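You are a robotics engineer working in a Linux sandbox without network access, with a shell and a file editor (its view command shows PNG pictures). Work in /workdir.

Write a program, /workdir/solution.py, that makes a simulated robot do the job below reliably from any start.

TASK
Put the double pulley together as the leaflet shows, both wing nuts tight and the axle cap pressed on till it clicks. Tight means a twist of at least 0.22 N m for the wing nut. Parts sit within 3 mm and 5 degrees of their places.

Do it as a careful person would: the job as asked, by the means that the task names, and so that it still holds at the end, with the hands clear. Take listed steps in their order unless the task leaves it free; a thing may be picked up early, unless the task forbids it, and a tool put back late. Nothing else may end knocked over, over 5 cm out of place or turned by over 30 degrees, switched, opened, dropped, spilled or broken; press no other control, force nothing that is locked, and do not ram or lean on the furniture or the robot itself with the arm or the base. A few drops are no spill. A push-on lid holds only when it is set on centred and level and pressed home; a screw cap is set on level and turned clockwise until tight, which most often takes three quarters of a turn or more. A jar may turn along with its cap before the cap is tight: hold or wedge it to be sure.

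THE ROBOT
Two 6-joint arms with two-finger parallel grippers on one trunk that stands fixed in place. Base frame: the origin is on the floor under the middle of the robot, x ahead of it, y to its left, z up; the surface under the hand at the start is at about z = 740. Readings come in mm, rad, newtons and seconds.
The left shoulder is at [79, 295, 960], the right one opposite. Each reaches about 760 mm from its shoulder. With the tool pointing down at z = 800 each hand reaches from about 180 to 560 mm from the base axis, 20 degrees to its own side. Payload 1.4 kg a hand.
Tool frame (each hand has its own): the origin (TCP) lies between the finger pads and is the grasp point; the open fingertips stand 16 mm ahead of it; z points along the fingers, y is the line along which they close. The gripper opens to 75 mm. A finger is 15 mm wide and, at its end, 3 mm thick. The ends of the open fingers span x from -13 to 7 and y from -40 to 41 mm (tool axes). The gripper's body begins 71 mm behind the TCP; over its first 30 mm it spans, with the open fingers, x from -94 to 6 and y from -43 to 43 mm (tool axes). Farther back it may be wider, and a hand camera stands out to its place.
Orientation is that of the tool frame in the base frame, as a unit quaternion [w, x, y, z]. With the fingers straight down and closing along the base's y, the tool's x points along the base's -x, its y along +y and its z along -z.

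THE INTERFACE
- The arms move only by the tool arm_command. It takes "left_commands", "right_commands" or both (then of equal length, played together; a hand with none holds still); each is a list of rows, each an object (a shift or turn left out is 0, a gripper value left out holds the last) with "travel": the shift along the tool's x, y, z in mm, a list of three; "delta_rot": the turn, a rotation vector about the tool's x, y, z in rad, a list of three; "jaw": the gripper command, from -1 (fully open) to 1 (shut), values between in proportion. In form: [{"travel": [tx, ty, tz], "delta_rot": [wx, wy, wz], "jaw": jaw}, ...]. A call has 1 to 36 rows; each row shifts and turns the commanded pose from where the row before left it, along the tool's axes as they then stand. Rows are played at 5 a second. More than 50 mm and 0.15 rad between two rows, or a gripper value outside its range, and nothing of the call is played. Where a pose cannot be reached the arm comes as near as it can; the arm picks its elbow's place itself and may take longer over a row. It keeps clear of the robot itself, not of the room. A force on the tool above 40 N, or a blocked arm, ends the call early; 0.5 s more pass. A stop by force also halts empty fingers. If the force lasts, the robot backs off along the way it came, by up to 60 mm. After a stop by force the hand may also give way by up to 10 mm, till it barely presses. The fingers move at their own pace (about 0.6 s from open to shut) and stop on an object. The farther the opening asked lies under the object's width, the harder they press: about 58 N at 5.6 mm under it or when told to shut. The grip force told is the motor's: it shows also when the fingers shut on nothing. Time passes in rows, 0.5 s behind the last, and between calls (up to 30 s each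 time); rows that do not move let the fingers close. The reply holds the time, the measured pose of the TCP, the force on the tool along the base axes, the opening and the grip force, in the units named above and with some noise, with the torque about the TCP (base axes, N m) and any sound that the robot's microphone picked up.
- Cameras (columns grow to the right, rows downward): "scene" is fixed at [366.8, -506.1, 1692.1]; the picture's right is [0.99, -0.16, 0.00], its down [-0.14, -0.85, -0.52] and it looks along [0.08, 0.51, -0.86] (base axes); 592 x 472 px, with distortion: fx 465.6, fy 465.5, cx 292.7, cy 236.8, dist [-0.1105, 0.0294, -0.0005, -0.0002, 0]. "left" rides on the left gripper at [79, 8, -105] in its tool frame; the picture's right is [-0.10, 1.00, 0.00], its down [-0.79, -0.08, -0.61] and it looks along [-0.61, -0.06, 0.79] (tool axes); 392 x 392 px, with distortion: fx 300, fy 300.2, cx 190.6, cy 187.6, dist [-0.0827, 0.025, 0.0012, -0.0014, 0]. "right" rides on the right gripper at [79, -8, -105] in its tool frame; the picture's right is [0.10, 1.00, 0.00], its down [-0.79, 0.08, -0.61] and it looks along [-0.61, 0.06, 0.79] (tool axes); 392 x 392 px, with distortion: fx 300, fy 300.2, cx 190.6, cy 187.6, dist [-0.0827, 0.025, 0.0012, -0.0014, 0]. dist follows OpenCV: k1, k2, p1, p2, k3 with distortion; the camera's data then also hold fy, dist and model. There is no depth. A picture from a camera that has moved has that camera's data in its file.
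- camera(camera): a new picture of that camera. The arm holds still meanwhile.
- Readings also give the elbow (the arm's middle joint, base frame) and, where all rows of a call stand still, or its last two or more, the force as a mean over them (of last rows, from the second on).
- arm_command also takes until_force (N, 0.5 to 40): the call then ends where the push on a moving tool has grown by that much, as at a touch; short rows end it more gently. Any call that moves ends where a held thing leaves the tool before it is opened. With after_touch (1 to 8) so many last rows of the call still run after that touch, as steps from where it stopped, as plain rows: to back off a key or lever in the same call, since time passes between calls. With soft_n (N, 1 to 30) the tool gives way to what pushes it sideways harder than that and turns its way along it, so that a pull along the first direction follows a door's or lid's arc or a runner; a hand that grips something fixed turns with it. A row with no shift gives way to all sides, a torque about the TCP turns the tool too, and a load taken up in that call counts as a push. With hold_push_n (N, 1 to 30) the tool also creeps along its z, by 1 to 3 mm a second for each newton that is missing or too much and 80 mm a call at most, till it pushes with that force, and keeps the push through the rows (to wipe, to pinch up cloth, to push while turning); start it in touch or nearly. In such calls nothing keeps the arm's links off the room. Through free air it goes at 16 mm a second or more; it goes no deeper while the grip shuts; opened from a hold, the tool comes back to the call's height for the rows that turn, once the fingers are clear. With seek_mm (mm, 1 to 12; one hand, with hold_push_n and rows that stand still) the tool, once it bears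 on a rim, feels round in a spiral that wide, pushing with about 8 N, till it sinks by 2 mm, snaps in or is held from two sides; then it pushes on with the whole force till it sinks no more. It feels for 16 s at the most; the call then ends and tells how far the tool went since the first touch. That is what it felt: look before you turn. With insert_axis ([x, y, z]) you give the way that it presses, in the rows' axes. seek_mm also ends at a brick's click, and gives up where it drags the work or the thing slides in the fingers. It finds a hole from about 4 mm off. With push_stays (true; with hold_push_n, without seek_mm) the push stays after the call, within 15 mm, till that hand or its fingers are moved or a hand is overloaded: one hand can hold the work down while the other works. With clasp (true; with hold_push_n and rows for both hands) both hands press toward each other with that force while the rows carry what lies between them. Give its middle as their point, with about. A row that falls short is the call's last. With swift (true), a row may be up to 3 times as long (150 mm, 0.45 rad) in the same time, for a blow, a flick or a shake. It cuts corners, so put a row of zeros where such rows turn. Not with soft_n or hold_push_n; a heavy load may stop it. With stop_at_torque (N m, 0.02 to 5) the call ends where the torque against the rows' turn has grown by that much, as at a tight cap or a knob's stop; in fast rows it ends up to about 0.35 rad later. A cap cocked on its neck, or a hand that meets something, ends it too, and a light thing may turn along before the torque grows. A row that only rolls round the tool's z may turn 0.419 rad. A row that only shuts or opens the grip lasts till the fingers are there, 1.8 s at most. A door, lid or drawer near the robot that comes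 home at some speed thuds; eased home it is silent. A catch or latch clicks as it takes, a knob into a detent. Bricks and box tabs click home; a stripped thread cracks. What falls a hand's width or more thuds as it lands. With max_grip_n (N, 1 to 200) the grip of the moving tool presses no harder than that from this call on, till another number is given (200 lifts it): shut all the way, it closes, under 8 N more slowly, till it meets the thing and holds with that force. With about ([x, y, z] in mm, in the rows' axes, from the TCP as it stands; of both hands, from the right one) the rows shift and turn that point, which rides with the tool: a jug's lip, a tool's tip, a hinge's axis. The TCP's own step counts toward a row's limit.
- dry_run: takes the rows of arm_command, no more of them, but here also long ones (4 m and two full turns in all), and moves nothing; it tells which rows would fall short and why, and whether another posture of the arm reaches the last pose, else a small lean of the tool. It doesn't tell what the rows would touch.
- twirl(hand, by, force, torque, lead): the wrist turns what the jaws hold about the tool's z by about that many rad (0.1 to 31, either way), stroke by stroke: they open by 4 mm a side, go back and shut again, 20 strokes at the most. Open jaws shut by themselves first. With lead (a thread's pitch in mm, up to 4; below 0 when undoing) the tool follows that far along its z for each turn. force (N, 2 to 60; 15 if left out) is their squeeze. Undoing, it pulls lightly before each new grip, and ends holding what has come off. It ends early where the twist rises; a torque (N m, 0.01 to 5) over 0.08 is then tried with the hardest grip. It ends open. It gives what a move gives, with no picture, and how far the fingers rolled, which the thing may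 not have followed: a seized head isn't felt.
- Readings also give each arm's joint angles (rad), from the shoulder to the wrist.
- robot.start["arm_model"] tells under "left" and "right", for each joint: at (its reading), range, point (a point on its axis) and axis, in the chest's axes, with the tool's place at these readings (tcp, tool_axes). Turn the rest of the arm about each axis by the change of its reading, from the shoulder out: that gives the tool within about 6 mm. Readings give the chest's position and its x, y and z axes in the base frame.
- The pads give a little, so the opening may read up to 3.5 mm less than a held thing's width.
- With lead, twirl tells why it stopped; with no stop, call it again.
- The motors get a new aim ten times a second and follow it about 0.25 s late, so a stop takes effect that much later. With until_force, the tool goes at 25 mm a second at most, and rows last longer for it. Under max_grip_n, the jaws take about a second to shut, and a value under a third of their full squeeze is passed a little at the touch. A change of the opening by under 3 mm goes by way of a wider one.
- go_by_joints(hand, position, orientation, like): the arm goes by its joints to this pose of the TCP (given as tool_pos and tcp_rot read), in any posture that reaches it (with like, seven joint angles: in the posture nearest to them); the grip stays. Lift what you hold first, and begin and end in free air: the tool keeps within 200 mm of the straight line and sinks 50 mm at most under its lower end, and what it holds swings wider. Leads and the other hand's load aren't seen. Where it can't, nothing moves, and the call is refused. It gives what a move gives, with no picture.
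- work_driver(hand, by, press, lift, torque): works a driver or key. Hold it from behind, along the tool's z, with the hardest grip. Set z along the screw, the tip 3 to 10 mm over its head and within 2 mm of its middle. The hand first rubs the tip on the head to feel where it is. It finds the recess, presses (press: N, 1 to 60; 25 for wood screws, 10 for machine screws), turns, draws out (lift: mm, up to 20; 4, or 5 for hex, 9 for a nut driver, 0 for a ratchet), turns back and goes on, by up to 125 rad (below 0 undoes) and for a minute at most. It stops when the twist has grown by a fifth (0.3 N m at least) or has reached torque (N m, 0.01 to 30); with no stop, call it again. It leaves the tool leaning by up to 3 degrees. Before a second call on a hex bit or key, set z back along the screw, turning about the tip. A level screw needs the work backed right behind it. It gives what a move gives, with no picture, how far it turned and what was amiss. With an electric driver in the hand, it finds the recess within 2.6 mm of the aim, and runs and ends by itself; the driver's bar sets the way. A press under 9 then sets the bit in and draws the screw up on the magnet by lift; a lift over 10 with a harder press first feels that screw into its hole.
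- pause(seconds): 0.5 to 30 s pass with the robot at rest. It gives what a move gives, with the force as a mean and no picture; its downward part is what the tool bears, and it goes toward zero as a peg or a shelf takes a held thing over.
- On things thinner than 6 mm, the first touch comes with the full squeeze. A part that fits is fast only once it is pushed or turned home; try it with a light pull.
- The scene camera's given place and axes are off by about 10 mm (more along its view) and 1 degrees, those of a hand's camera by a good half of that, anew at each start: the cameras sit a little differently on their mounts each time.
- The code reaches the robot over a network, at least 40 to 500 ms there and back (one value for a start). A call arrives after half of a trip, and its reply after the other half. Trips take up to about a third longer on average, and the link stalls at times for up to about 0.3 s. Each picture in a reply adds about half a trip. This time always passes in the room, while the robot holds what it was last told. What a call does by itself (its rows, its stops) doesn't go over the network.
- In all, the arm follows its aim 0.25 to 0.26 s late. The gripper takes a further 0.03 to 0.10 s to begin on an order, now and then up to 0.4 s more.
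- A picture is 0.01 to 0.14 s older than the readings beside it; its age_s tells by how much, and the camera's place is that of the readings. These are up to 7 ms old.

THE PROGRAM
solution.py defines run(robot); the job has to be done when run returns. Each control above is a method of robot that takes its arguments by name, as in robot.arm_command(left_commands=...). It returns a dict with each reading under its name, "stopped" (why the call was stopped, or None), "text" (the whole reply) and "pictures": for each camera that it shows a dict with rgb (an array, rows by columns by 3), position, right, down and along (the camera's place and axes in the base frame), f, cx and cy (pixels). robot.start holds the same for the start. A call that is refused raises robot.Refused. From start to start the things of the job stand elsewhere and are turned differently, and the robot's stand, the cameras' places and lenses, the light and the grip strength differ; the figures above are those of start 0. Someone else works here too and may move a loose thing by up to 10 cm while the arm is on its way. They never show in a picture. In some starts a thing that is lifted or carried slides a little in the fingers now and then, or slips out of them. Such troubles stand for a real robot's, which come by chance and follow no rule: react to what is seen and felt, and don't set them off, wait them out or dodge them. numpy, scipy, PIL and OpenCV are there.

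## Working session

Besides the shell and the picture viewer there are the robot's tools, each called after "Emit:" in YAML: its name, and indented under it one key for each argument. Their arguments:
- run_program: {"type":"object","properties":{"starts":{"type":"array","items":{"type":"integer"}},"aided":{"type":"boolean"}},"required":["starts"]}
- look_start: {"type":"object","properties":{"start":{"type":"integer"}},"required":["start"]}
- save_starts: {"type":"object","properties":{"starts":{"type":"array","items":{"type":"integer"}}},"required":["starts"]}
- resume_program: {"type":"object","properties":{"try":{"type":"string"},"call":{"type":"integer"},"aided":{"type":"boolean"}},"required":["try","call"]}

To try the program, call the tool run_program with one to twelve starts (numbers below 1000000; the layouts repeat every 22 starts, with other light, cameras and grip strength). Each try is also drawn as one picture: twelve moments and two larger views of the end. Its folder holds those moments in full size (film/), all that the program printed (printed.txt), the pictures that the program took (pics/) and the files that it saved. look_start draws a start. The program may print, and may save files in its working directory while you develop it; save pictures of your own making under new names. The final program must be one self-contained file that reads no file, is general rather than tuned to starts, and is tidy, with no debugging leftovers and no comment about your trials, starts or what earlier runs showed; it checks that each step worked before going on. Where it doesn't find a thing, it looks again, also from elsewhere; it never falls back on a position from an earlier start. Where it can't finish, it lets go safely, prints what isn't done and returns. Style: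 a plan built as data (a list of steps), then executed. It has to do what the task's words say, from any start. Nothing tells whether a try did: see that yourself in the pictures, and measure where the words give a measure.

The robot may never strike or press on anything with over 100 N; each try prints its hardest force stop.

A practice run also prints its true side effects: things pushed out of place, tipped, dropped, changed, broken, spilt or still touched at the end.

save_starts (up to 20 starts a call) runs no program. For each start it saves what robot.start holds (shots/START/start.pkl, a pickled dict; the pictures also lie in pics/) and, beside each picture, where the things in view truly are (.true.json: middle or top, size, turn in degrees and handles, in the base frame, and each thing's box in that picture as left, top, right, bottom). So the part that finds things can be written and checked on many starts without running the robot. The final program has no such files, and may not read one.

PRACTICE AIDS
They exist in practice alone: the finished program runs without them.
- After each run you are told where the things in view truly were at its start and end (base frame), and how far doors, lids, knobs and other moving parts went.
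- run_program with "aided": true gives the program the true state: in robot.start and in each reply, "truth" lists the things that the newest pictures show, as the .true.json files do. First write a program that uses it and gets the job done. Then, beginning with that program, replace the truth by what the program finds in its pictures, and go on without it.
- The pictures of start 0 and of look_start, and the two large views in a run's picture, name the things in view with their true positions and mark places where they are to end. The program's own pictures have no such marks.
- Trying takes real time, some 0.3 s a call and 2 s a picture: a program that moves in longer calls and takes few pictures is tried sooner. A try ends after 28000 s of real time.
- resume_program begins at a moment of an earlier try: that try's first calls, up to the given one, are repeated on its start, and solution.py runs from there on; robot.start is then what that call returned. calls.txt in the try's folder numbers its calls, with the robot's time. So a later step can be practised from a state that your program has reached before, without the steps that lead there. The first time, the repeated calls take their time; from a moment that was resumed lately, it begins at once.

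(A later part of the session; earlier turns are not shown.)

```bash
cd /workdir; ls; wc -l src/*.py; cat src/b_arm.py
```

```text
__pycache__
dev
pics
runs
shots
solution.py
src
start0
tmp
  137 src/a_geometry.py
  278 src/b_arm.py
  102 src/c_view.py
  156 src/cc_shapes.py
  214 src/d_find.py
  113 src/e_calibrate.py
   97 src/f_grasp.py
  359 src/g_handle.py
  134 src/h_fasten.py
   59 src/i_plan.py
 1649 total


# --------------------------------------------------------------------------- the arms

UPPER_ARM, FOREARM, WRIST = 264.0, np.array([-60.0, 0.0, 245.0]), 74.0
SHOULDER_OUT, HAND = 20.0, np.array([44.0, 0.0, 166.3])
JOINT_LOW = np.array([-2.4, -1.50, 0.52, -1.50, -1.45, -2.0])
JOINT_HIGH = np.array([2.4, 2.00, 3.00, 1.50, 1.45, 2.0])
TIP = 16.0                      # the fingertips' lead over the grasp point
FULL_OPENING = 75.0
OPEN_TIPS = np.array([[6.0, -39.15, 15.7], [6.0, 39.15, 15.7]])     # the corners that the camera sees
ROW_TRAVEL, ROW_TURN, ROWS_PER_CALL = 45.0, 0.14, 36
CRUISE = 850.0                  # height of the tool on its way across the table

# What calibration finds out about an arm: (usual value, spread) of each figure.
ERROR_MODEL = {
    "zero": (np.zeros(6), np.array([0.7, 1.2, 1.2, 3, 3, 3]) * DEG),
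    "sag": (np.array([0.08, -0.12, 0.95, 0.2]) * DEG, np.array([0.02, 0.04, 0.15, 0.1]) * DEG),
    "shift": (np.zeros(3), np.full(3, 4.0)),
    "tilt": (np.array([0.25, -0.55]) * DEG, np.full(2, 0.3 * DEG)),
    "camera_shift": (np.zeros(3), np.full(3, 5.0)),
    "camera_turn": (np.zeros(3), np.full(3, 0.5 * DEG)),
}
ERROR_COUNT = sum(len(usual) for usual, _ in ERROR_MODEL.values())
MID_POSTURE = np.array([0.0, 0.8, 1.6, 0.74, 0.0, 0.0])


def forward(q):
    """Place and axes of the tool, seen from the arm's base, for joint angles q (one set or a stack)."""
    axes = spin(2, q[..., 0])
    place = axes @ [SHOULDER_OUT, 0, 0]
    for bend, link in ((q[..., 1], [0, 0, UPPER_ARM]), (q[..., 2], FOREARM),
                       (q[..., 3] - np.pi, [0, 0, -WRIST])):
        axes = axes @ spin(1, bend)
        place = place + axes @ link
    axes = axes @ spin(0, q[..., 4]) @ FINGERS_DOWN @ spin(2, q[..., 5])
    return place + axes @ HAND, axes


def wrist_angles(axes):
    """Pitch, side lean and roll of tool axes that are given in the arm's own plane."""
    pitch, side = np.arctan2(axes[0, 2], -axes[2, 2]), np.arcsin(np.clip(axes[1, 2], -1, 1))
    rest = (spin(1, -pitch) @ spin(0, side) @ FINGERS_DOWN).T @ axes
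    return pitch, side, np.arctan2(rest[1, 0], rest[0, 0])


def joints_for(base, pose):
    """Joint angles for a tool pose; the elbow comes out straight where it is too far."""
    pose = base.inverse() @ pose
    wrist = pose(-HAND)
    swing = bearing(wrist)
    pitch, side, roll = wrist_angles(spin(2, -swing) @ pose.R)
    out = np.hypot(*wrist[:2]) - WRIST * np.sin(pitch) - SHOULDER_OUT
    up = wrist[2] + WRIST * np.cos(pitch)
    forearm = np.linalg.norm(FOREARM)
    cosine = (out ** 2 + up ** 2 - UPPER_ARM ** 2 - forearm ** 2) / (2 * UPPER_ARM * forearm)
    bend = np.arccos(np.clip(cosine, -1, 1))
    shoulder = np.arctan2(out, up) - np.arctan2(forearm * np.sin(bend), UPPER_ARM + forearm * np.cos(bend))
    elbow = bend + np.arctan2(-FOREARM[0], FOREARM[2])
    return np.array([swing, shoulder, elbow, np.pi - pitch - shoulder - elbow, side, roll])


def joint_errors(q, errors):
    """How far the links truly stand from the motors' readings: zero points and sag."""
    shoulder, elbow = q[..., 1], q[..., 1] + q[..., 2]
    pitch = np.pi - elbow - q[..., 3]
    on_elbow = 1.55 * np.sin(pitch) + 0.0186 * (FOREARM[2] * np.sin(elbow) + FOREARM[0] * np.cos(elbow)) - 4.5
    on_shoulder = on_elbow + 0.0294 * UPPER_ARM * np.sin(shoulder) - 4.0
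    total = np.broadcast_to(errors["zero"], q.shape).copy()
    total[..., 1:5] += errors["sag"] * np.stack([on_shoulder, on_elbow, np.sin(pitch), np.sin(q[..., 4])], -1)
    return total


class Arm:
    """One arm with its hand. Poses are true ones unless they are called read or aim."""

    def __init__(self, robot, name):
        self.robot, self.name = robot, name
        self.side = side = 1 if name == "left" else -1
        self.base = Pose([60, 300 * side, 960])
        self.mount = Pose([79.2, 7.75 * side, -104.7], Rotation.from_matrix(np.array(
            [[-0.0974 * side, 0.9952, 0], [-0.7867, -0.077 * side, -0.6125],
             [-0.6096, -0.0597 * side, 0.7905]]).T).as_matrix())
        self.set_errors(np.zeros(ERROR_COUNT))
        self.reply = robot.start
        self.reading_bias, self.wood = np.zeros(3), np.zeros(3)
        self.aim = self.read_pose()
        self.parked, self.clicks = False, 0

    # Calibration

    def set_errors(self, scores):
        """Takes the arm's errors as multiples of their spreads."""
        self.scores, self.errors, at = np.array(scores), {}, 0
        for key, (usual, spread) in ERROR_MODEL.items():
            self.errors[key] = usual + spread * scores[at:at + len(usual)]
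            at += len(usual)
        tilt = rotation(np.r_[self.errors["tilt"] * [self.side, 1], 0])
        drift = tilt @ forward(MID_POSTURE + self.errors["zero"])[0] - forward(MID_POSTURE)[0]
        self.true_base = Pose(self.base.p + self.errors["shift"] - drift, tilt)
        self.true_mount = Pose(self.mount.p + self.errors["camera_shift"],
                               rotation(self.errors["camera_turn"]) @ self.mount.R)

    def true_tool(self, q):
        place, axes = forward(q + joint_errors(q, self.errors))
        return self.true_base(place), self.true_base.R @ axes

    def read_joints_for(self, pose):
        true = joints_for(self.true_base, pose)
        return true - joint_errors(true - joint_errors(true, self.errors), self.errors)

    def as_read(self, pose):
        return self.base @ Pose(*forward(self.read_joints_for(pose)))

    def room(self, pose):
        """How far the joints stay from their working limits; below zero is out of reach."""
        q = self.read_joints_for(pose)
        return min((q - JOINT_LOW).min(), (JOINT_HIGH - q).min())

    # Readings

    def read_pose(self):
        w, x, y, z = self.reply[f"{self.name}_tcp_rot"]
        return Pose(self.reply[f"{self.name}_tool_pos"] + self.reading_bias,
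                    Rotation.from_quat([x, y, z, w]).as_matrix())

    @property
    def pose(self):
        return Pose(*self.true_tool(joints_for(self.base, self.read_pose())))

    @property
    def opening(self):
        return self.reply[f"{self.name}_width"]

    @property
    def force(self):
        return np.array(self.reply[f"{self.name}_force"])

    @property
    def torque(self):
        """With which something resists a clockwise turn of the hand."""
        return self.reply[f"{self.name}_moment"][2]

    def bearing_of(self, point):
        return bearing(point - self.base.p)

    def look(self):
        picture = self.robot.camera(camera=self.name)["pictures"][self.name]
        axes = np.array([picture["right"], picture["down"], picture["along"]]).T
        tool = Pose(picture["position"], Rotation.from_matrix(axes).as_matrix()) @ self.mount.inverse()
        self.reading_bias += 0.3 * (tool.p - self.read_pose().p)
        return View(self, picture, joints_for(self.base, tool))

    # Motion

    def play(self, aims, opening=None, **options):
        """Plays one row for each aim. Tells whether all were played without a stop."""
        self.parked = False
        for first in range(0, len(aims), ROWS_PER_CALL):
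            rows, before = [], self.aim
            for aim in aims[first:first + ROWS_PER_CALL]:
                step, self.aim = self.aim.inverse() @ aim, aim
                rows.append({"travel": step.p.round(4).tolist(),
                             "delta_rot": rotation_vector(step.R).round(7).tolist()})
                if opening is not None:
                    rows[-1]["jaw"] = float(np.clip(1 - 2 * opening / FULL_OPENING, -1, 1))
            try:
                self.reply = self.robot.arm_command(**{f"{self.name}_commands": rows}, **options)
            except self.robot.Refused as refusal:
                self.aim = before
                raise Trouble(f"the {self.name} arm refused a move: {refusal}") from refusal
            stopped, heard = self.reply["stopped"], str(self.reply.get("heard"))
            self.clicks += "snap" in heard or "click" in heard
            if stopped or "out of reach" in self.reply["text"]:
                self.aim = self.read_pose()
            if stopped and "left the tool" in stopped:
                raise Slipped(f"it slipped out of the {self.name} hand")
            if stopped:
                return False
        return True

    def move(self, aims, opening=None):
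        """Plays rows that are not meant to be stopped, and comes to rest."""
        if not self.play(aims + aims[-1:], opening):
            raise Trouble(f"the {self.name} arm was {self.reply['stopped']}")

    def to_polar(self, pose):
        offset = pose.p - self.base.p
        swing = bearing(offset)
        return np.r_[swing, np.hypot(*offset[:2]), offset[2], wrist_angles(spin(2, -swing) @ pose.R)]

    def from_polar(self, polar):
        swing, out, up, pitch, side, roll = polar
        return Pose(self.base.p + out * direction(swing) + up * UP,
                    spin(2, swing) @ spin(1, -pitch) @ spin(0, side) @ FINGERS_DOWN @ spin(2, roll))

    def route(self, start, goal, travel):
        """Aims that lead round the arm's base from one pose to another, easing in and out."""
        a, b = self.to_polar(start), self.to_polar(goal)
        change = np.abs(b - a)
        length = np.linalg.norm([change[0] * max(a[1], b[1]), change[1], change[2]])
        count = int(1.35 * max(length / travel, (change[0] + np.linalg.norm(change[3:])) / ROW_TURN)) + 1
        share = np.arange(1, count + 1) / count
        aims = []
        for part in share - 0.3 * np.sin(2 * np.pi * share) / (2 * np.pi):
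            polar = a + part * (b - a)
            while self.read_joints_for(self.from_polar(polar))[2] < JOINT_LOW[2] - 0.04 and polar[1] > 200:
                polar[1] -= 1
            aims.append(self.as_read(self.from_polar(polar)))
        return aims

    def go(self, *goals, travel=ROW_TRAVEL, opening=None):
        """Moves through free air by way of these poses."""
        start, aims = Pose(*self.true_tool(joints_for(self.base, self.aim))), []
        for goal in goals:
            aims += self.route(start, goal, travel)
            start = goal
        self.move(aims, opening)

    def rise(self):
        if self.pose.p[2] < CRUISE - 15:
            self.go(Pose(at_height(self.pose.p, CRUISE), self.pose.R), travel=25)

    def fly(self, goal, opening=None):
        """Rises clear of everything on the table, crosses it and comes down to a pose."""
        self.rise()
        self.go(Pose(at_height(goal.p, max(CRUISE, goal.p[2] + 12)), goal.R), goal, travel=35, opening=opening)

    def steer(self, goal, travel=10.0, level=False):
        """Moves the aim by what the tool is short of the goal, which also takes up friction."""
        now, wanted = self.read_pose(), self.as_read(goal)
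        shift, turn = wanted.p - now.p, rotation_vector(wanted.R @ now.R.T)
        self.shift(at_height(shift, 0) if level else shift, travel, turn)

    def shift(self, shift, travel=10.0, turn=np.zeros(3)):
        count = int(max(np.linalg.norm(shift) / travel, np.linalg.norm(turn) / ROW_TURN)) + 1
        self.move([Pose(self.aim.p + shift * share, rotation(turn * share) @ self.aim.R)
                   for share in np.arange(1, count + 1) / count])

    def lag(self):
        """How far the tool stays above its aim; this grows as it presses on something."""
        return self.read_pose().p[2] - self.aim.p[2]

    def touch_down(self, most):
        """Goes on down till the tool bears lightly on something. Tells whether it does."""
        free = self.lag()
        for _ in range(int(np.ceil(most / 4))):
            self.shift(-4 * UP, travel=2.1)
            if self.lag() > free + 3:
                return True
        return False

    def press(self, depth):
        """Sinks the aim below a tool that bears on something, till that clicks or the aim is so deep."""
        free, clicks = self.lag(), self.clicks
        while self.clicks == clicks and self.lag() < free + depth and self.force[2] < 28:
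            self.shift(-6 * UP, travel=3.1)
        self.shift(-6 * UP, travel=3.1)
        self.shift((self.lag() - free) * UP)

    def relax(self):
        """Takes the aim back to where the tool is, so that it neither pushes nor twists."""
        now = self.read_pose()
        self.shift(now.p - self.aim.p, turn=rotation_vector(now.R @ self.aim.R.T))

    def set_jaws(self, opening):
        self.move([self.aim], opening)

    def twist(self, centre, start, end, opening, step, **options):
        """Sets the jaws, then turns the upright hand about a point from one heading to another."""
        headings = np.linspace(start, end, int(abs(end - start) / step) + 2)[1:]
        aims = [self.as_read(Pose(centre, attitude(heading))) for heading in headings]
        return self.play([self.aim] + aims + aims[-1:], opening, swift=step > ROW_TURN, **options)

    def park(self):
        if not self.parked:
            self.fly(self.from_polar([45 * DEG * self.side, 270, -40, 0, 0, 0]), FULL_OPENING)
            self.parked = True
```

```bash
cd /workdir; cat src/h_fasten.py src/i_plan.py
```

```text
# --------------------------------------------------------------------------- nuts and cap

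STACK_TOP = 40.0                # level of the cheek plate's face over the frame's underside
NUT_START, CAP_START = 47.0, 42.0       # levels of a nut and of the cap when they are just set on
SEATED, TIGHT = 0.12, 0.28      # N m, beyond what the wrist reads while the nut runs freely
WING_ROOM = 52.0                # opening at which the fingers pass round the wings


class Assembly(Handling):
    """Adds the skills that fasten the pulley."""

    def see_nut(self, arm, post):
        """The level of the nut on a post and the bearing of its wings, or None if it has no nut."""
        view = arm.look()
        self.refit_pulley(view, self.pulley)

        def fit(level, wings):
            return fit_outline([view], SHAPES["wing nut"], Pose(self.on_post(post, level), spin(2, wings)), 0.5, 6 * DEG)

        guesses = product(np.arange(STACK_TOP, NUT_START + 1), np.arange(0, 180, 12) * DEG)
        level, wings = max(guesses, key=lambda guess: fit(*guess)[1])
        pose, strength = fit(level, wings)
        _, _, red, yellow = tones(view.colours(pose([6 * AROUND + SHAPES["wing nut"][0].top * UP])))
        bare_plate = np.mean(red - yellow.clip(0) > 0.2) > 0.42
        return (level, pose.yaw) if strength > GOOD_FIT and not bare_plate else None

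    def start_nut(self, post):
        """Sets a wing nut on a post and turns it into the thread."""
        if not (self.may_be_on("wing nut") and self.see_nut(self.hover(post, WING_ROOM), post)):
            part = self.choose("wing nut")
            grasp = self.take(part)
            arm = grasp.arm
            turn = arm.bearing_of(self.on_post(post)) + 70 * DEG - grasp.tool_for(self.pulley.pose).heading
            self.find_post(part, grasp, Pose([post * POST_SPACING, 0, NUT_START], spin(2, turn)), POST_TOP[post])
            start = Pose(*arm.true_tool(joints_for(arm.base, arm.aim)))
            arm.move([arm.as_read(Pose(start.p, spin(2, -angle) @ start.R)) for angle in np.linspace(0, 150, 20)[1:] * DEG])
            arm.shift(4 * UP)
            self.let_go(arm)
            self.loose.remove(part)
            if not self.see_nut(arm, post):
                raise Lost("the wing nut is not on its post")
        self.wanted["wing nut"] -= 1

    def hold_ring(self, arm, end):
        """Grips the eye plate's ring at one end, leaning well out of the other hand's way."""
        ring = max(self.pulley.fitted, key=lambda solid: end * solid.circles[:, 0].mean() * (not solid.hole))
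        (x, radius), inward = ring.circles[0], self.pulley.pose.yaw + (np.pi if end > 0 else 0)
        tips, obstacles = self.pulley.pose([x - 4 * end, 0, ring.bottom - 7]), self.obstacles(self.pulley)
        poses = [Pose(tips, attitude(inward, lean * DEG)) @ Pose([0, 0, -TIP]) for lean in (50, 47, 44, 41)]
        pose = min(poses, key=lambda pose: grasp_cost(arm, pose, 2 * radius, 2 * radius + 24, obstacles))
        arm.fly(pose + 40 * UP, 2 * radius + 24)
        for height in (12, 0):
            arm.steer(pose + height * UP)
        arm.set_jaws(0)
        if abs(arm.opening - 2 * radius + 1) > 4:
            raise Lost("the fingers did not close on the eye plate's ring")

    def wring(self, arm, ahead, idle):
        """Turns a gripped nut on in small steps, till it is tight or the wrist is at its end. Gives the twist."""
        arm.set_jaws(0)
        twists, twist = [0.0, 0.0], 0.0
        while twist < TIGHT and wrapped(arm.pose.heading - ahead) > -100 * DEG and len(twists) < 50:
            arm.shift(np.zeros(3), turn=-(6 if twists[-1] < TIGHT - 0.07 else 3) * DEG * UP)
            twists.append(arm.torque - idle)
            twist = max(np.mean(twists[-3:]), twists[-1] - 0.12)
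        arm.relax()
        return twist

    def run_down(self, arm, post, wings):
        """Turns a nut clockwise, half a turn for each grip, till it is tight."""
        centre = self.on_post(post, STACK_TOP + 4 + TIP)
        ahead, twist, idling = arm.bearing_of(centre), 0.0, [0.06]
        start = ahead + 10 * DEG + wrapped(wings - ahead - 10 * DEG, np.pi)
        arm.go(Pose(centre + 25 * UP, attitude(start)))
        arm.steer(Pose(centre, attitude(start)))
        for _ in range(20):
            if twist < SEATED and arm.twist(centre, start, ahead - 90 * DEG, 0, 0.28, stop_at_torque=0.33):
                idling.append(arm.torque)
            else:
                twist = self.wring(arm, ahead, max(np.median(idling), 0.04))
            if twist >= TIGHT:
                return
            if arm.opening < 10:
                raise Lost("the fingers did not close on the wing nut")
            end = ahead + wrapped(arm.pose.heading - ahead)
            start = end + np.pi
            arm.twist(centre, end, start, WING_ROOM, 0.4)
        raise Trouble("the wing nut does not get tight")

    def tighten(self, post):
        """Screws a wing nut down and tight while the other hand holds the pulley."""
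        if self.wanted["wing nut"]:
            self.start_nut(post)
        arm = self.hover(post, WING_ROOM)
        holder = self.other(arm)
        self.refit_pulley(arm.look(), self.pulley)
        self.hold_ring(holder, -post)
        seen = self.see_nut(arm, post)
        if not seen:
            self.wanted["wing nut"], self.seat = 1, None
            raise Lost("the wing nut has come off its post")
        self.run_down(arm, post, seen[1])
        arm.set_jaws(WING_ROOM)
        arm.shift(HOVER * UP, travel=12)
        holder.relax()
        holder.set_jaws(holder.opening + 24)
        seen = self.see_nut(arm, post)
        arm.rise()
        holder.park()
        if not seen or seen[0] > STACK_TOP + 4:
            raise Trouble("the wing nut is not down on the plate")

    def set_cap(self):
        for arm in self.arms:
            arm.clicks = 0
        self.slip_on("cap", 0, CAP_START)

    def press_cap(self):
        """Grips the cap, which sits on the axle, with the fingertips clear of the plate and presses till it clicks."""
        arm = self.hover(0, GRIPS["cap"].width + 18)
        self.refit_pulley(arm.look(), self.pulley)
        for level in (17, 6):
            arm.steer(Pose(self.on_post(0, STACK_TOP + level + TIP), attitude(0.0)))
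        arm.set_jaws(0)
        if abs(arm.opening - GRIPS["cap"].width + 1) > 3:
            raise Lost("the fingers did not close on the cap")
        arm.press(45)
        arm.set_jaws(GRIPS["cap"].width + RELEASE)
        arm.shift(HOVER * UP, travel=12)
        if not any(arm.clicks for arm in self.arms):
            raise Trouble("the cap did not click")
        self.refit_pulley(arm.look(), self.pulley)


# --------------------------------------------------------------------------- the plan

@dataclass(frozen=True)
class Step:
    text: str
    skill: callable
    arguments: tuple = ()


PLAN = [
    Step("stand the frame between the arms", Assembly.set_out_frame),
    Step("put a lower spacer on the first post", Assembly.slip_on, ("spacer", -1, 4)),
    Step("put a lower spacer on the second post", Assembly.slip_on, ("spacer", 1, 4)),
    Step("put the lower wheel on the axle", Assembly.slip_on, ("wheel", 0, 4)),
    Step("lay the eye plate on", Assembly.slip_on, ("eye plate", 0, 18)),
    Step("put an upper spacer on the first post", Assembly.slip_on, ("spacer", -1, 22)),
    Step("put an upper spacer on the second post", Assembly.slip_on, ("spacer", 1, 22)),
    Step("put the upper wheel on the axle", Assembly.slip_on, ("wheel", 0, 22)),
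    Step("lay the cheek plate on", Assembly.slip_on, ("cheek plate", 0, 36)),
    Step("start a wing nut on the first post", Assembly.start_nut, (-1,)),
    Step("start a wing nut on the second post", Assembly.start_nut, (1,)),
    Step("tighten the first wing nut", Assembly.tighten, (-1,)),
    Step("tighten the second wing nut", Assembly.tighten, (1,)),
    Step("set the cap on the axle", Assembly.set_cap),
    Step("press the cap till it clicks", Assembly.press_cap),
]
ATTEMPTS = 5


def carry_out(job, step):
    """Does one step. After any trouble the hands are freed and the table is surveyed anew for the next go."""
    job.seat = None
    for attempt in range(ATTEMPTS):
        try:
            if attempt or not job.surveys:
                job.survey()
            step.skill(job, *step.arguments)
            return True
        except Trouble as trouble:
            print(f"Trying to {step.text}: {trouble}.")
            job.free_hands()
    return False


def run(robot):
    job, steps = Assembly(robot), list(PLAN)
    while steps and carry_out(job, steps[0]):
        steps.pop(0)
    try:
        for arm in job.arms:
            arm.park()
    except Trouble as trouble:
        print(f"While withdrawing: {trouble}.")
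    if steps:
        print("Not done: " + "; ".join(step.text for step in steps) + ".")
    else:
        print("The pulley is put together, its wing nuts are tight and its cap has clicked.")
```

```bash
cd /workdir; cat src/g_handle.py src/f_grasp.py
```

```text
# --------------------------------------------------------------------------- handling parts

WORK_SPOT, WORK_HALF = np.array([290.0, 0.0, TABLE]), np.array([58.0, 132.0])
HOVER = 32.0                    # height over a grasp from which the part is looked at
TAP_OFFSETS = [np.zeros(3)] * 2 + [radius * direction(2.4 * count) for count, radius in enumerate(np.linspace(0.8, 2.6, 12))]

# Each hand's views of the table: swing toward the middle, distance from the arm's base,
# height, turn of the camera toward the middle, and lean of the fingers.
SURVEY = [
    (-50, 320, 860, 45, 0), (-30, 440, 900, 85, 0), (-20, 540, 860, 85, 20), (-10, 500, 860, 85, 20),
    (0, 500, 860, 85, 20), (10, 540, 860, 85, 20), (30, 540, 900, 85, 20), (40, 380, 900, 85, 0),
    (10, 380, 900, 85, 0), (-10, 320, 900, 85, 0), (-20, 220, 900, 0, 0), (-20, 440, 900, 0, 38),
    (-10, 540, 900, 0, 38), (10, 540, 900, 0, 38), (15, 400, 900, 0, 0), (50, 330, 890, 0, 0),
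    (40, 260, 900, -45, 0), (30, 380, 860, -85, 0), (20, 540, 860, -85, 20), (-20, 500, 900, -85, 20),
    (0, 320, 900, -85, 0), (-30, 320, 900, -85, 0),
]


def turned(part, pose, degrees):
    """The poses to try for a part; a wing nut may be turned either way by up to so many degrees."""
    turns = range(-degrees, degrees + 1, 12) if part.kind == "wing nut" else [0]
    return [pose @ Pose(np.zeros(3), spin(2, turn * DEG)) for turn in turns]


def best_outline(view, part, guesses, reach, rise=0.0, covers=()):
    turn = 0.0 if part.kind in ("spacer", "wheel", "cap") else 6 * DEG
    return max((fit_outline([view], part.solids, guess, reach, turn, rise, covers) for guess in guesses), key=lambda fit: fit[1])


def in_work_area(points, margin=0.0):
    return (np.abs(points - WORK_SPOT)[..., :2] < WORK_HALF + margin).all(-1)


class Handling:
    """The two arms, what is known of the table, and the skills to shift parts on it."""

    def __init__(self, robot):
        self.arms = [Arm(robot, name) for name in ("left", "right")]
        self.pulley, self.loose, self.trays = Part("frame"), [], []
        self.wanted = Counter(KIT)          # the parts that are still to be fitted
        self.snags, self.duds = [], []      # where the fingers met something, and where they found nothing
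        self.carried = None                 # the part that is being carried, and its grasp
        self.seat = None                    # the place on the frame to which the present step has brought a part
        self.surveys = 0

    def other(self, arm):
        return self.arms[arm is self.arms[0]]

    def obstacles(self, *but):
        return np.concatenate([part.outline() for part in [self.pulley, *self.loose] if part not in but]
                              + [tray.rim() for tray in self.trays] + self.snags + [np.zeros((1, 3))])

    def survey(self):
        """Looks over the whole table, each time from somewhat other places, and finds what is on it."""
        views, stagger = [], 5 * np.sin(2.4 * self.surveys)
        for arm in self.arms:
            self.other(arm).park()
            arm.rise()
            for swing, out, height, turn, lean in SURVEY:
                swing, turn = -arm.side * DEG * np.array([swing + stagger, turn])
                arm.go(Pose(at_height(arm.base.p + out * direction(swing), height), attitude(swing + turn, lean * DEG, swing)),
                       opening=FULL_OPENING)
                views.append(arm.look())
        if not self.surveys:
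            calibrate(self.arms, views)
        self.surveys += 1
        table = TableMap(views)
        found, self.loose = table.parts(self.pulley)
        self.trays, self.snags = table.trays, []
        if not found:
            raise Lost("the frame is nowhere to be seen")
        self.pulley = found[0]

    def stock(self, kind):
        """The surest loose parts of a kind, as many as are wanted."""

        def doubt(part):
            return 0.3 * sum(apart(part.pose.p, dud) < 15 for dud in self.duds) - part.merit

        return sorted((part for part in self.loose if part.kind == kind), key=doubt)[:self.wanted[kind]]

    def choose(self, kind):
        if not self.stock(kind):
            raise Lost(f"no {kind} is to be seen")
        return min(self.stock(kind), key=lambda part: apart(part.pose.p, self.pulley.pose.p) + 1000 * (part.merit < SURE_FIT))

    # Picking up and putting down

    def refit(self, view, part, covers=(), rise=0.0):
        """Corrects a part's pose from a view, searching farther round it if the outline is faint."""

        def fit(guesses, reach):
            return best_outline(view, part, guesses, reach, rise, covers)

        def shown(pose):
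            return view.shows(replace(part, pose=pose).outline()).mean()

        pose, strength = fit(turned(part, part.pose, 84), 5)
        if strength < SURE_FIT:
            places = [part.pose + [x, y, 0] for x, y in product(range(-14, 15, 7), repeat=2)]
            guesses = [guess for place in places if shown(place) >= 0.8 * shown(part.pose) for guess in turned(part, place, 84)]
            other, better = fit([fit(guesses, 4)[0]], 2)
            if better > strength + 0.05:
                pose, strength = other, better
        if strength < GOOD_FIT:
            raise Lost(f"the {part.kind} is not where it was")
        part.pose = pose

    def refit_pulley(self, view, pulley, covers=()):
        pulley.pose = Pose(at_height(pulley.pose.p, TABLE), pulley.pose.R)
        self.refit(view, pulley, covers, rise=1.5)

    def refit_held(self, view, part, grasp):
        """Sees how far a part has slid or turned between the fingers."""
        grasp.centre()
        part.pose, strength = best_outline(view, part, turned(part, view.tool @ grasp.held, 24), (5, 1), 2.0 * (grasp.tip != 0))
        if strength < GOOD_FIT:
            raise Lost(f"the {part.kind} does not lie well in the fingers")
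        grasp.held = view.tool.inverse() @ part.pose

    def pick_up(self, part, grasp):
        """Closes the fingers on a part. Tells whether they hold it; if not, the grasp needs a second thought."""
        arm, planned = grasp.arm, part.pose
        self.other(arm).park()
        arm.fly(grasp.tool_for(planned) + HOVER * UP, grasp.opening)
        self.refit(arm.look(), part)
        if apart(part.pose.p, planned.p) > 10 or abs(wrapped(part.pose.yaw - planned.yaw)) > 15 * DEG:
            return False
        goal = grasp.tool_for(part.pose)
        on_floor = part.pose.p[2] + grasp.tip < TRAY_FLOOR + 2
        for height in (16, 6 - min(grasp.tip, 0)) if on_floor else (16, 7, 2, 0):
            arm.steer(goal + height * UP)
        if on_floor:
            arm.touch_down(16)
        short, tips = arm.pose.p[2] - goal.p[2], arm.pose([[0, side * (grasp.opening / 2 + 2), TIP] for side in (-1, 1)])
        if short < 6.5 - min(grasp.tip, 0):
            arm.set_jaws(0)
            if arm.opening < grasp.width - 4:
                raise Lost(f"the fingers did not close on the {part.kind}")
            if arm.opening < grasp.width + 0.3 or part.kind == "wing nut" and grasp.makeshift:
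                self.carried, grasp.held = (part, grasp), arm.pose.inverse() @ (part.pose + short * UP * (grasp.tip == 0))
                grasp.centre()
                return True
            arm.set_jaws(max(grasp.opening, arm.opening + RELEASE))
        self.snags.append(tips)
        return False

    def let_go(self, arm):
        held, self.carried = arm.opening, None
        arm.set_jaws(held + RELEASE + 1)
        if arm.opening < held + RELEASE / 3:
            raise Trouble(f"the {arm.name} hand's fingers are hemmed in")
        arm.shift(HOVER * UP, travel=12)

    def put_down(self, part, grasp, pose):
        arm, goal = grasp.arm, grasp.tool_for(pose)
        arm.fly(goal + 25 * UP)
        arm.steer(goal + (7 - min(grasp.tip, 0)) * UP)
        arm.touch_down(20)
        rest = arm.pose @ grasp.held
        part.pose = Pose(at_height(rest.p, pose.p[2]), spin(2, rest.yaw))
        arm.shift(4 * UP)
        self.let_go(arm)

    def free_spots(self, part, near, margin):
        """Places on the bare table with room for a part, the one nearest to a place first."""
        spots = np.array([(x, y, TABLE) for x in range(250, 520, 20) for y in range(-420, 421, 20)])
        room = spatial.cKDTree(self.obstacles(part)[:, :2]).query(spots[:, :2])[0]
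        taken = [tray.holds(spots) for tray in self.trays] + [in_work_area(spots, margin - 15), room < margin]
        spots = spots[~np.any(taken, 0)]
        return spots[np.argsort(apart(spots, near))]

    def bring_near(self, part, grasp):
        """Sets a held part down where the same hand can take it again from straight above."""
        arm, obstacles = grasp.arm, self.obstacles(part)
        size = apart(part.outline(), part.pose.p).max()
        for margin in (30, 20, 12):
            for spot in self.free_spots(part, arm.base.p + 380 * direction(-0.3 * arm.side), size + margin):
                ahead = arm.bearing_of(spot) - grasp.tool_for(Pose(spot)).heading
                for turn in (0, 20, -20, 40, -40, 60, -60) if 230 < apart(spot, arm.base.p) < 440 else ():
                    pose = Pose(spot, spin(2, ahead + turn * DEG))
                    if grasp.cost_at(pose, obstacles) < 0.1:
                        return self.put_down(part, grasp, pose)
        raise Trouble(f"there is no room to set the {part.kind} down")

    def take(self, part, makeshift=False):
        """Picks a part up. Unless a makeshift grasp will do, it is brought nearer first if need be."""
        try:
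            for _ in range(8):
                found = grasps(self.arms, part, self.obstacles(part))
                if not found:
                    raise Trouble(f"the {part.kind} is out of reach")
                if self.pick_up(part, found[0]):
                    if makeshift or not found[0].makeshift:
                        return found[0]
                    self.bring_near(part, found[0])
            raise Trouble(f"no good hold was found on the {part.kind}")
        except Trouble:
            self.duds.append(part.pose.p)
            raise

    def free_hands(self):
        """Sets down what is still carried, lets go of all else and lifts both hands."""
        for _ in range(3):
            try:
                if self.carried and self.carried[1].arm.opening > 2:
                    self.bring_near(*self.carried)
                self.carried = None
                for arm in self.arms:
                    if not arm.parked:
                        arm.relax()
                        arm.set_jaws(arm.opening + RELEASE)
                        arm.rise()
                return
            except Trouble as trouble:
                print(f"While freeing the hands: {trouble}.")

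    # Fitting parts

    def seat_turn(self, part, grasp, post, level):
        """How a held part is best turned against the frame for the hand to set it on a post."""
        spot, outline = np.array([post * POST_SPACING, 0, level + 2]), self.pulley.outline()
        obstacles = np.r_[self.obstacles(part, self.pulley), outline[apart(outline, self.pulley.pose(spot)) > POST + 1]]

        def cost(turn):
            pose = self.pulley.pose @ Pose(spot, spin(2, turn))
            return 3 * grasp.cost_at(pose, obstacles) + 0.3 * abs(grasp.tool_for(pose).R[:, 0] @ self.pulley.pose.R[:, 0])

        return min(np.arange(0, 360, 180 if "plate" in part.kind else 10) * DEG, key=cost)

    def line_up(self, part, grasp, over, offset):
        """Steers a held part by sight till it hangs just over the posts; over(gap) is the tool's pose for that."""
        arm, blind = grasp.arm, "plate" in part.kind

        def measure():
            view = arm.look()
            self.refit_held(view, part, grasp)
            self.refit_pulley(view, self.pulley, [(part.solids, part.pose)])

        if blind:
            aside = over(0).R[:, 1] * np.sign(over(0).R[0, 1])
            for distance in (82, 70):       # the way back takes up the joints' play
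                arm.steer(over(18) + distance * at_height(aside, 0), travel=25)
            measure()
            arm.steer(over(16) + offset, travel=25)
        else:
            arm.steer(over(12) + offset)
            measure()
        arm.steer(over(6) + offset)
        arm.steer(over(2.5) + offset)
        for _ in range(3):
            if not blind:
                measure()
            if apart(arm.pose.p, over(0).p + offset) < 0.8:
                break
            arm.steer(over(2.5) + offset, level=True)

    def find_post(self, part, grasp, seat, top):
        """Taps a held part on a post till it slides on."""
        arm = grasp.arm

        def over(gap):
            return grasp.tool_for(self.pulley.pose @ Pose(at_height(seat.p, top + gap), seat.R))

        self.seat = seat
        arm.fly(over(26))
        for offset in TAP_OFFSETS:
            self.line_up(part, grasp, over, offset)
            arm.shift(-(arm.pose.p[2] - over(-8).p[2]) * UP, travel=2.5)
            gap = arm.pose.p[2] - over(0).p[2]
            if gap < -3.0:
                self.carried = None
                return
            if grasp.tip == 0:
                sight = grasp.held.p - arm.true_mount.p
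                grasp.held.p += sight * gap / sight[2]
            arm.shift(24 * UP)
        raise Trouble(f"the {part.kind} does not go onto its post")

    def slide_down(self, part, arm, goal):
        """Lowers a part along its post, and eases it aside where it catches."""
        for count in range(12):
            aside = 1.5 * direction(2.4 * count) * (count > 0)
            free, height = arm.lag(), np.inf
            while goal.p[2] + 2.5 < arm.pose.p[2] < height - 2:
                height = arm.pose.p[2]
                arm.steer(Pose(at_height(goal.p + aside, max(height - 9, goal.p[2])), goal.R), travel=4)
            if arm.pose.p[2] < goal.p[2] + 4 and apart(arm.pose.p, goal.p) < 6:
                return
            arm.shift((arm.lag() - free + 4) * UP)
        raise Trouble(f"the {part.kind} does not go down its post")

    def on_post(self, post, level=0.0):
        return self.pulley.pose([post * POST_SPACING, 0, level])

    def hover(self, post, opening):
        """Brings the nearer hand over a post, ready to look at it, and parks the other."""
        place = self.on_post(post, POST_TOP[0] + HOVER + 8)
        arm = min(self.arms, key=lambda arm: apart(place, arm.base.p))
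        self.other(arm).park()
        arm.fly(Pose(place, attitude(0.0)), opening)
        return arm

    def may_be_on(self, kind):
        """Whether an earlier go at the present step took a part to the frame that is no longer lying about."""
        return self.seat is not None and sum(part.merit > SURE_FIT for part in self.stock(kind)) < self.wanted[kind]

    def sits(self, arm, kind, least):
        """Looks whether a part sits on its seat, and counts it to the pulley if so."""
        solids = [solid.moved(self.seat.p[0], self.seat.p[2], self.seat.R[0, 0] < 0) for solid in SHAPES[kind]]
        view, whole = arm.look(), replace(self.pulley, fitted=self.pulley.fitted + solids)
        self.refit_pulley(view, whole)
        if fit_outline([view], solids, whole.pose, 0.6, covers=[(whole.solids, whole.pose)])[1] < least:
            return False
        self.pulley = whole
        return True

    def slip_on(self, kind, post, level):
        """Slips a part down a post, or a plate down all three, onto what is there already."""
        if not (self.may_be_on(kind) and self.sits(self.hover(post, FULL_OPENING), kind, 0.42)):
            part = self.choose(kind)
            grasp = self.take(part)
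            seat = Pose([post * POST_SPACING, 0, level], spin(2, self.seat_turn(part, grasp, post, level)))
            self.find_post(part, grasp, seat, POST_TOP[1 if "plate" in kind else post])
            self.slide_down(part, grasp.arm, grasp.tool_for(self.pulley.pose @ seat) + 2 * UP)
            self.let_go(grasp.arm)
            self.loose.remove(part)
            if not self.sits(grasp.arm, kind, GOOD_FIT):
                raise Lost(f"the {kind} does not sit in its place")
        self.wanted[kind] -= 1

    def clear_work_area(self):
        """Shifts aside the parts that lie where the frame is to stand."""
        for kind in KIT:
            for part in self.stock(kind):
                if in_work_area(part.outline()).any():
                    self.bring_near(part, self.take(part, makeshift=True))

    def set_out_frame(self):
        """Stands the frame crosswise between the arms."""
        self.clear_work_area()
        frame = self.pulley
        for _ in range(3):
            obstacles = self.obstacles(frame)
            options = [(grasp, Pose(WORK_SPOT, spin(2, turn * np.pi / 2)))
                       for grasp in grasps(self.arms, frame, obstacles)[:150] for turn in (1, -1)]
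            if not options:
                raise Trouble("the frame is out of reach")
            grasp, pose = min(options, key=lambda option: option[0].cost + option[0].cost_at(option[1], obstacles))
            if self.pick_up(frame, grasp):
                break
        else:
            raise Trouble("no good hold was found on the frame")
        self.put_down(frame, grasp, pose)
        self.refit_pulley(grasp.arm.look(), frame)
        if apart(frame.pose.p, pose.p) > 20 or abs(wrapped(frame.pose.yaw - pose.yaw)) > 20 * DEG:
            raise Trouble("the frame did not come to stand where it should")


# --------------------------------------------------------------------------- choosing grasps

@dataclass(frozen=True)
class Grip:
    width: float                # across which the fingers close
    tip: float                  # height of the fingertips over the part's underside
    lengthwise: bool = False    # the pads must lie along the part's length


GRIPS = {
    "frame": Grip(8, 24), "spacer": Grip(16, 0), "wheel": Grip(52, 0), "cap": Grip(18, 0),
    "wing nut": Grip(16, 0, True), "eye plate": Grip(59, -6, True), "cheek plate": Grip(59, -6, True),
}
CAMERA_BODY, CAMERA_SIZE = np.array([81.5, 0.0, -128.0]), 22.0
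LEANS = np.array([0, 6, 11, 18, 25, 32, 38, 43, 47, 51]) * DEG
SLIGHT_LEAN = 12 * DEG
RELEASE = 12.0                  # by how much the fingers open to let go


def clearance(tool, width, opening, obstacles):
    """Roughly how far the fingers and the camera stay from obstacles, given by their top edges."""
    local = tool.inverse()(obstacles)
    x, y, z = local.T
    up = TIP - z
    outside = opening / 2 + 3 + np.maximum(0.28 * up, 0.42 * up - 10)
    fingers = np.max([x - 7, (z - 22 - x) * 0.7, -up, (np.abs(y) - outside) * 0.9, width / 2 - 3 - np.abs(y)], 0)
    return min(fingers.min(), np.linalg.norm(local - CAMERA_BODY, axis=1).min() - CAMERA_SIZE)


@dataclass
class Grasp:
    arm: Arm
    held: Pose                  # the part, seen from the tool
    width: float
    tip: float
    opening: float              # of the fingers on their way down
    makeshift: bool             # good enough to shift the part, but not to fit it
    cost: float

    def tool_for(self, pose):
        return pose @ self.held.inverse()

    def centre(self):
        """Takes it that the part lies midway between the fingers."""
        across = at_height(self.arm.pose.R[:, 1], 0) @ self.arm.pose.R
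        self.held = self.held + across * -self.held.p[1] / across[1]

    def cost_at(self, pose, obstacles):
        """What speaks against setting the part down at a pose."""
        return grasp_cost(self.arm, self.tool_for(pose), self.width, self.width + RELEASE, obstacles)


def grasp_cost(arm, tool, width, opening, obstacles):
    """Small for a tool pose that is well within reach and clear of other things."""
    room = arm.room(tool)
    if room < 0:
        return np.inf
    tight = max(0.0, 5 - clearance(tool, width, opening, obstacles))
    return 0.06 * tight ** 2 + 2 * max(0.0, 0.2 - room)


def approaches(part, outward):
    """Headings, leans and side leans from which a part can be gripped, and how askew it then lies."""
    headings = outward + np.arange(-110, 111, 10) * DEG
    if not GRIPS[part.kind].lengthwise:
        return [(heading, lean, 0, 0) for heading in headings for lean in LEANS]
    ways = [(part.pose.yaw + turn, lean, side * DEG, 0) for turn in (0, np.pi) for lean in LEANS
            for side in ((0,) if part.kind == "wing nut" else (0, 5, -5, 10, -10))]
    if part.kind == "wing nut":
        ways += [(heading, lean, 0, abs(wrapped(heading - part.pose.yaw, np.pi)))
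                 for heading in headings for lean in LEANS[LEANS > SLIGHT_LEAN]]
    return ways


def grasps(arms, part, obstacles):
    """The ways to take hold of a part, the best one first. In a tray's corner it is nipped just above the rim."""
    grip, found = GRIPS[part.kind], []
    styles = [(grip.tip, 18, 0.6, 0), (grip.tip, 10, 0.6, 0.15), (grip.tip, 18, 1.05, 0.5)]
    over_rim = TRAY_RIM + 0.5 - part.pose.p[2]
    if 10 < over_rim < part.solids[0].top - 1:
        styles.append((over_rim, 10, 0.6, 1.5))
    for arm in arms:
        outward = arm.bearing_of(part.pose.p)
        for heading, lean, side, skew in approaches(part, outward):
            axes = attitude(heading, lean) @ spin(0, side)
            effort = 2 * (lean + abs(side)) + (lean > SLIGHT_LEAN) + skew + 0.1 * abs(wrapped(heading - outward))
            for tip, spare, depth, penalty in styles:
                height = tip + TIP * np.cos(lean) + 6.5 * np.sin(lean)
                tool = Pose(part.pose.p + height * UP - depth * TIP * at_height(axes[:, 2], 0), axes)
                opening = min(FULL_OPENING, max(grip.width, 38 * np.sin(skew)) + spare)
                cost = grasp_cost(arm, tool, grip.width, opening, obstacles) + effort + penalty + apart(tool.p, arm.base.p) / 1000
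                if cost < np.inf:
                    makeshift = lean > SLIGHT_LEAN or tip > grip.tip
                    found.append(Grasp(arm, tool.inverse() @ part.pose, grip.width, tip, opening, makeshift, cost))
    return sorted(found, key=lambda grasp: grasp.cost)
```

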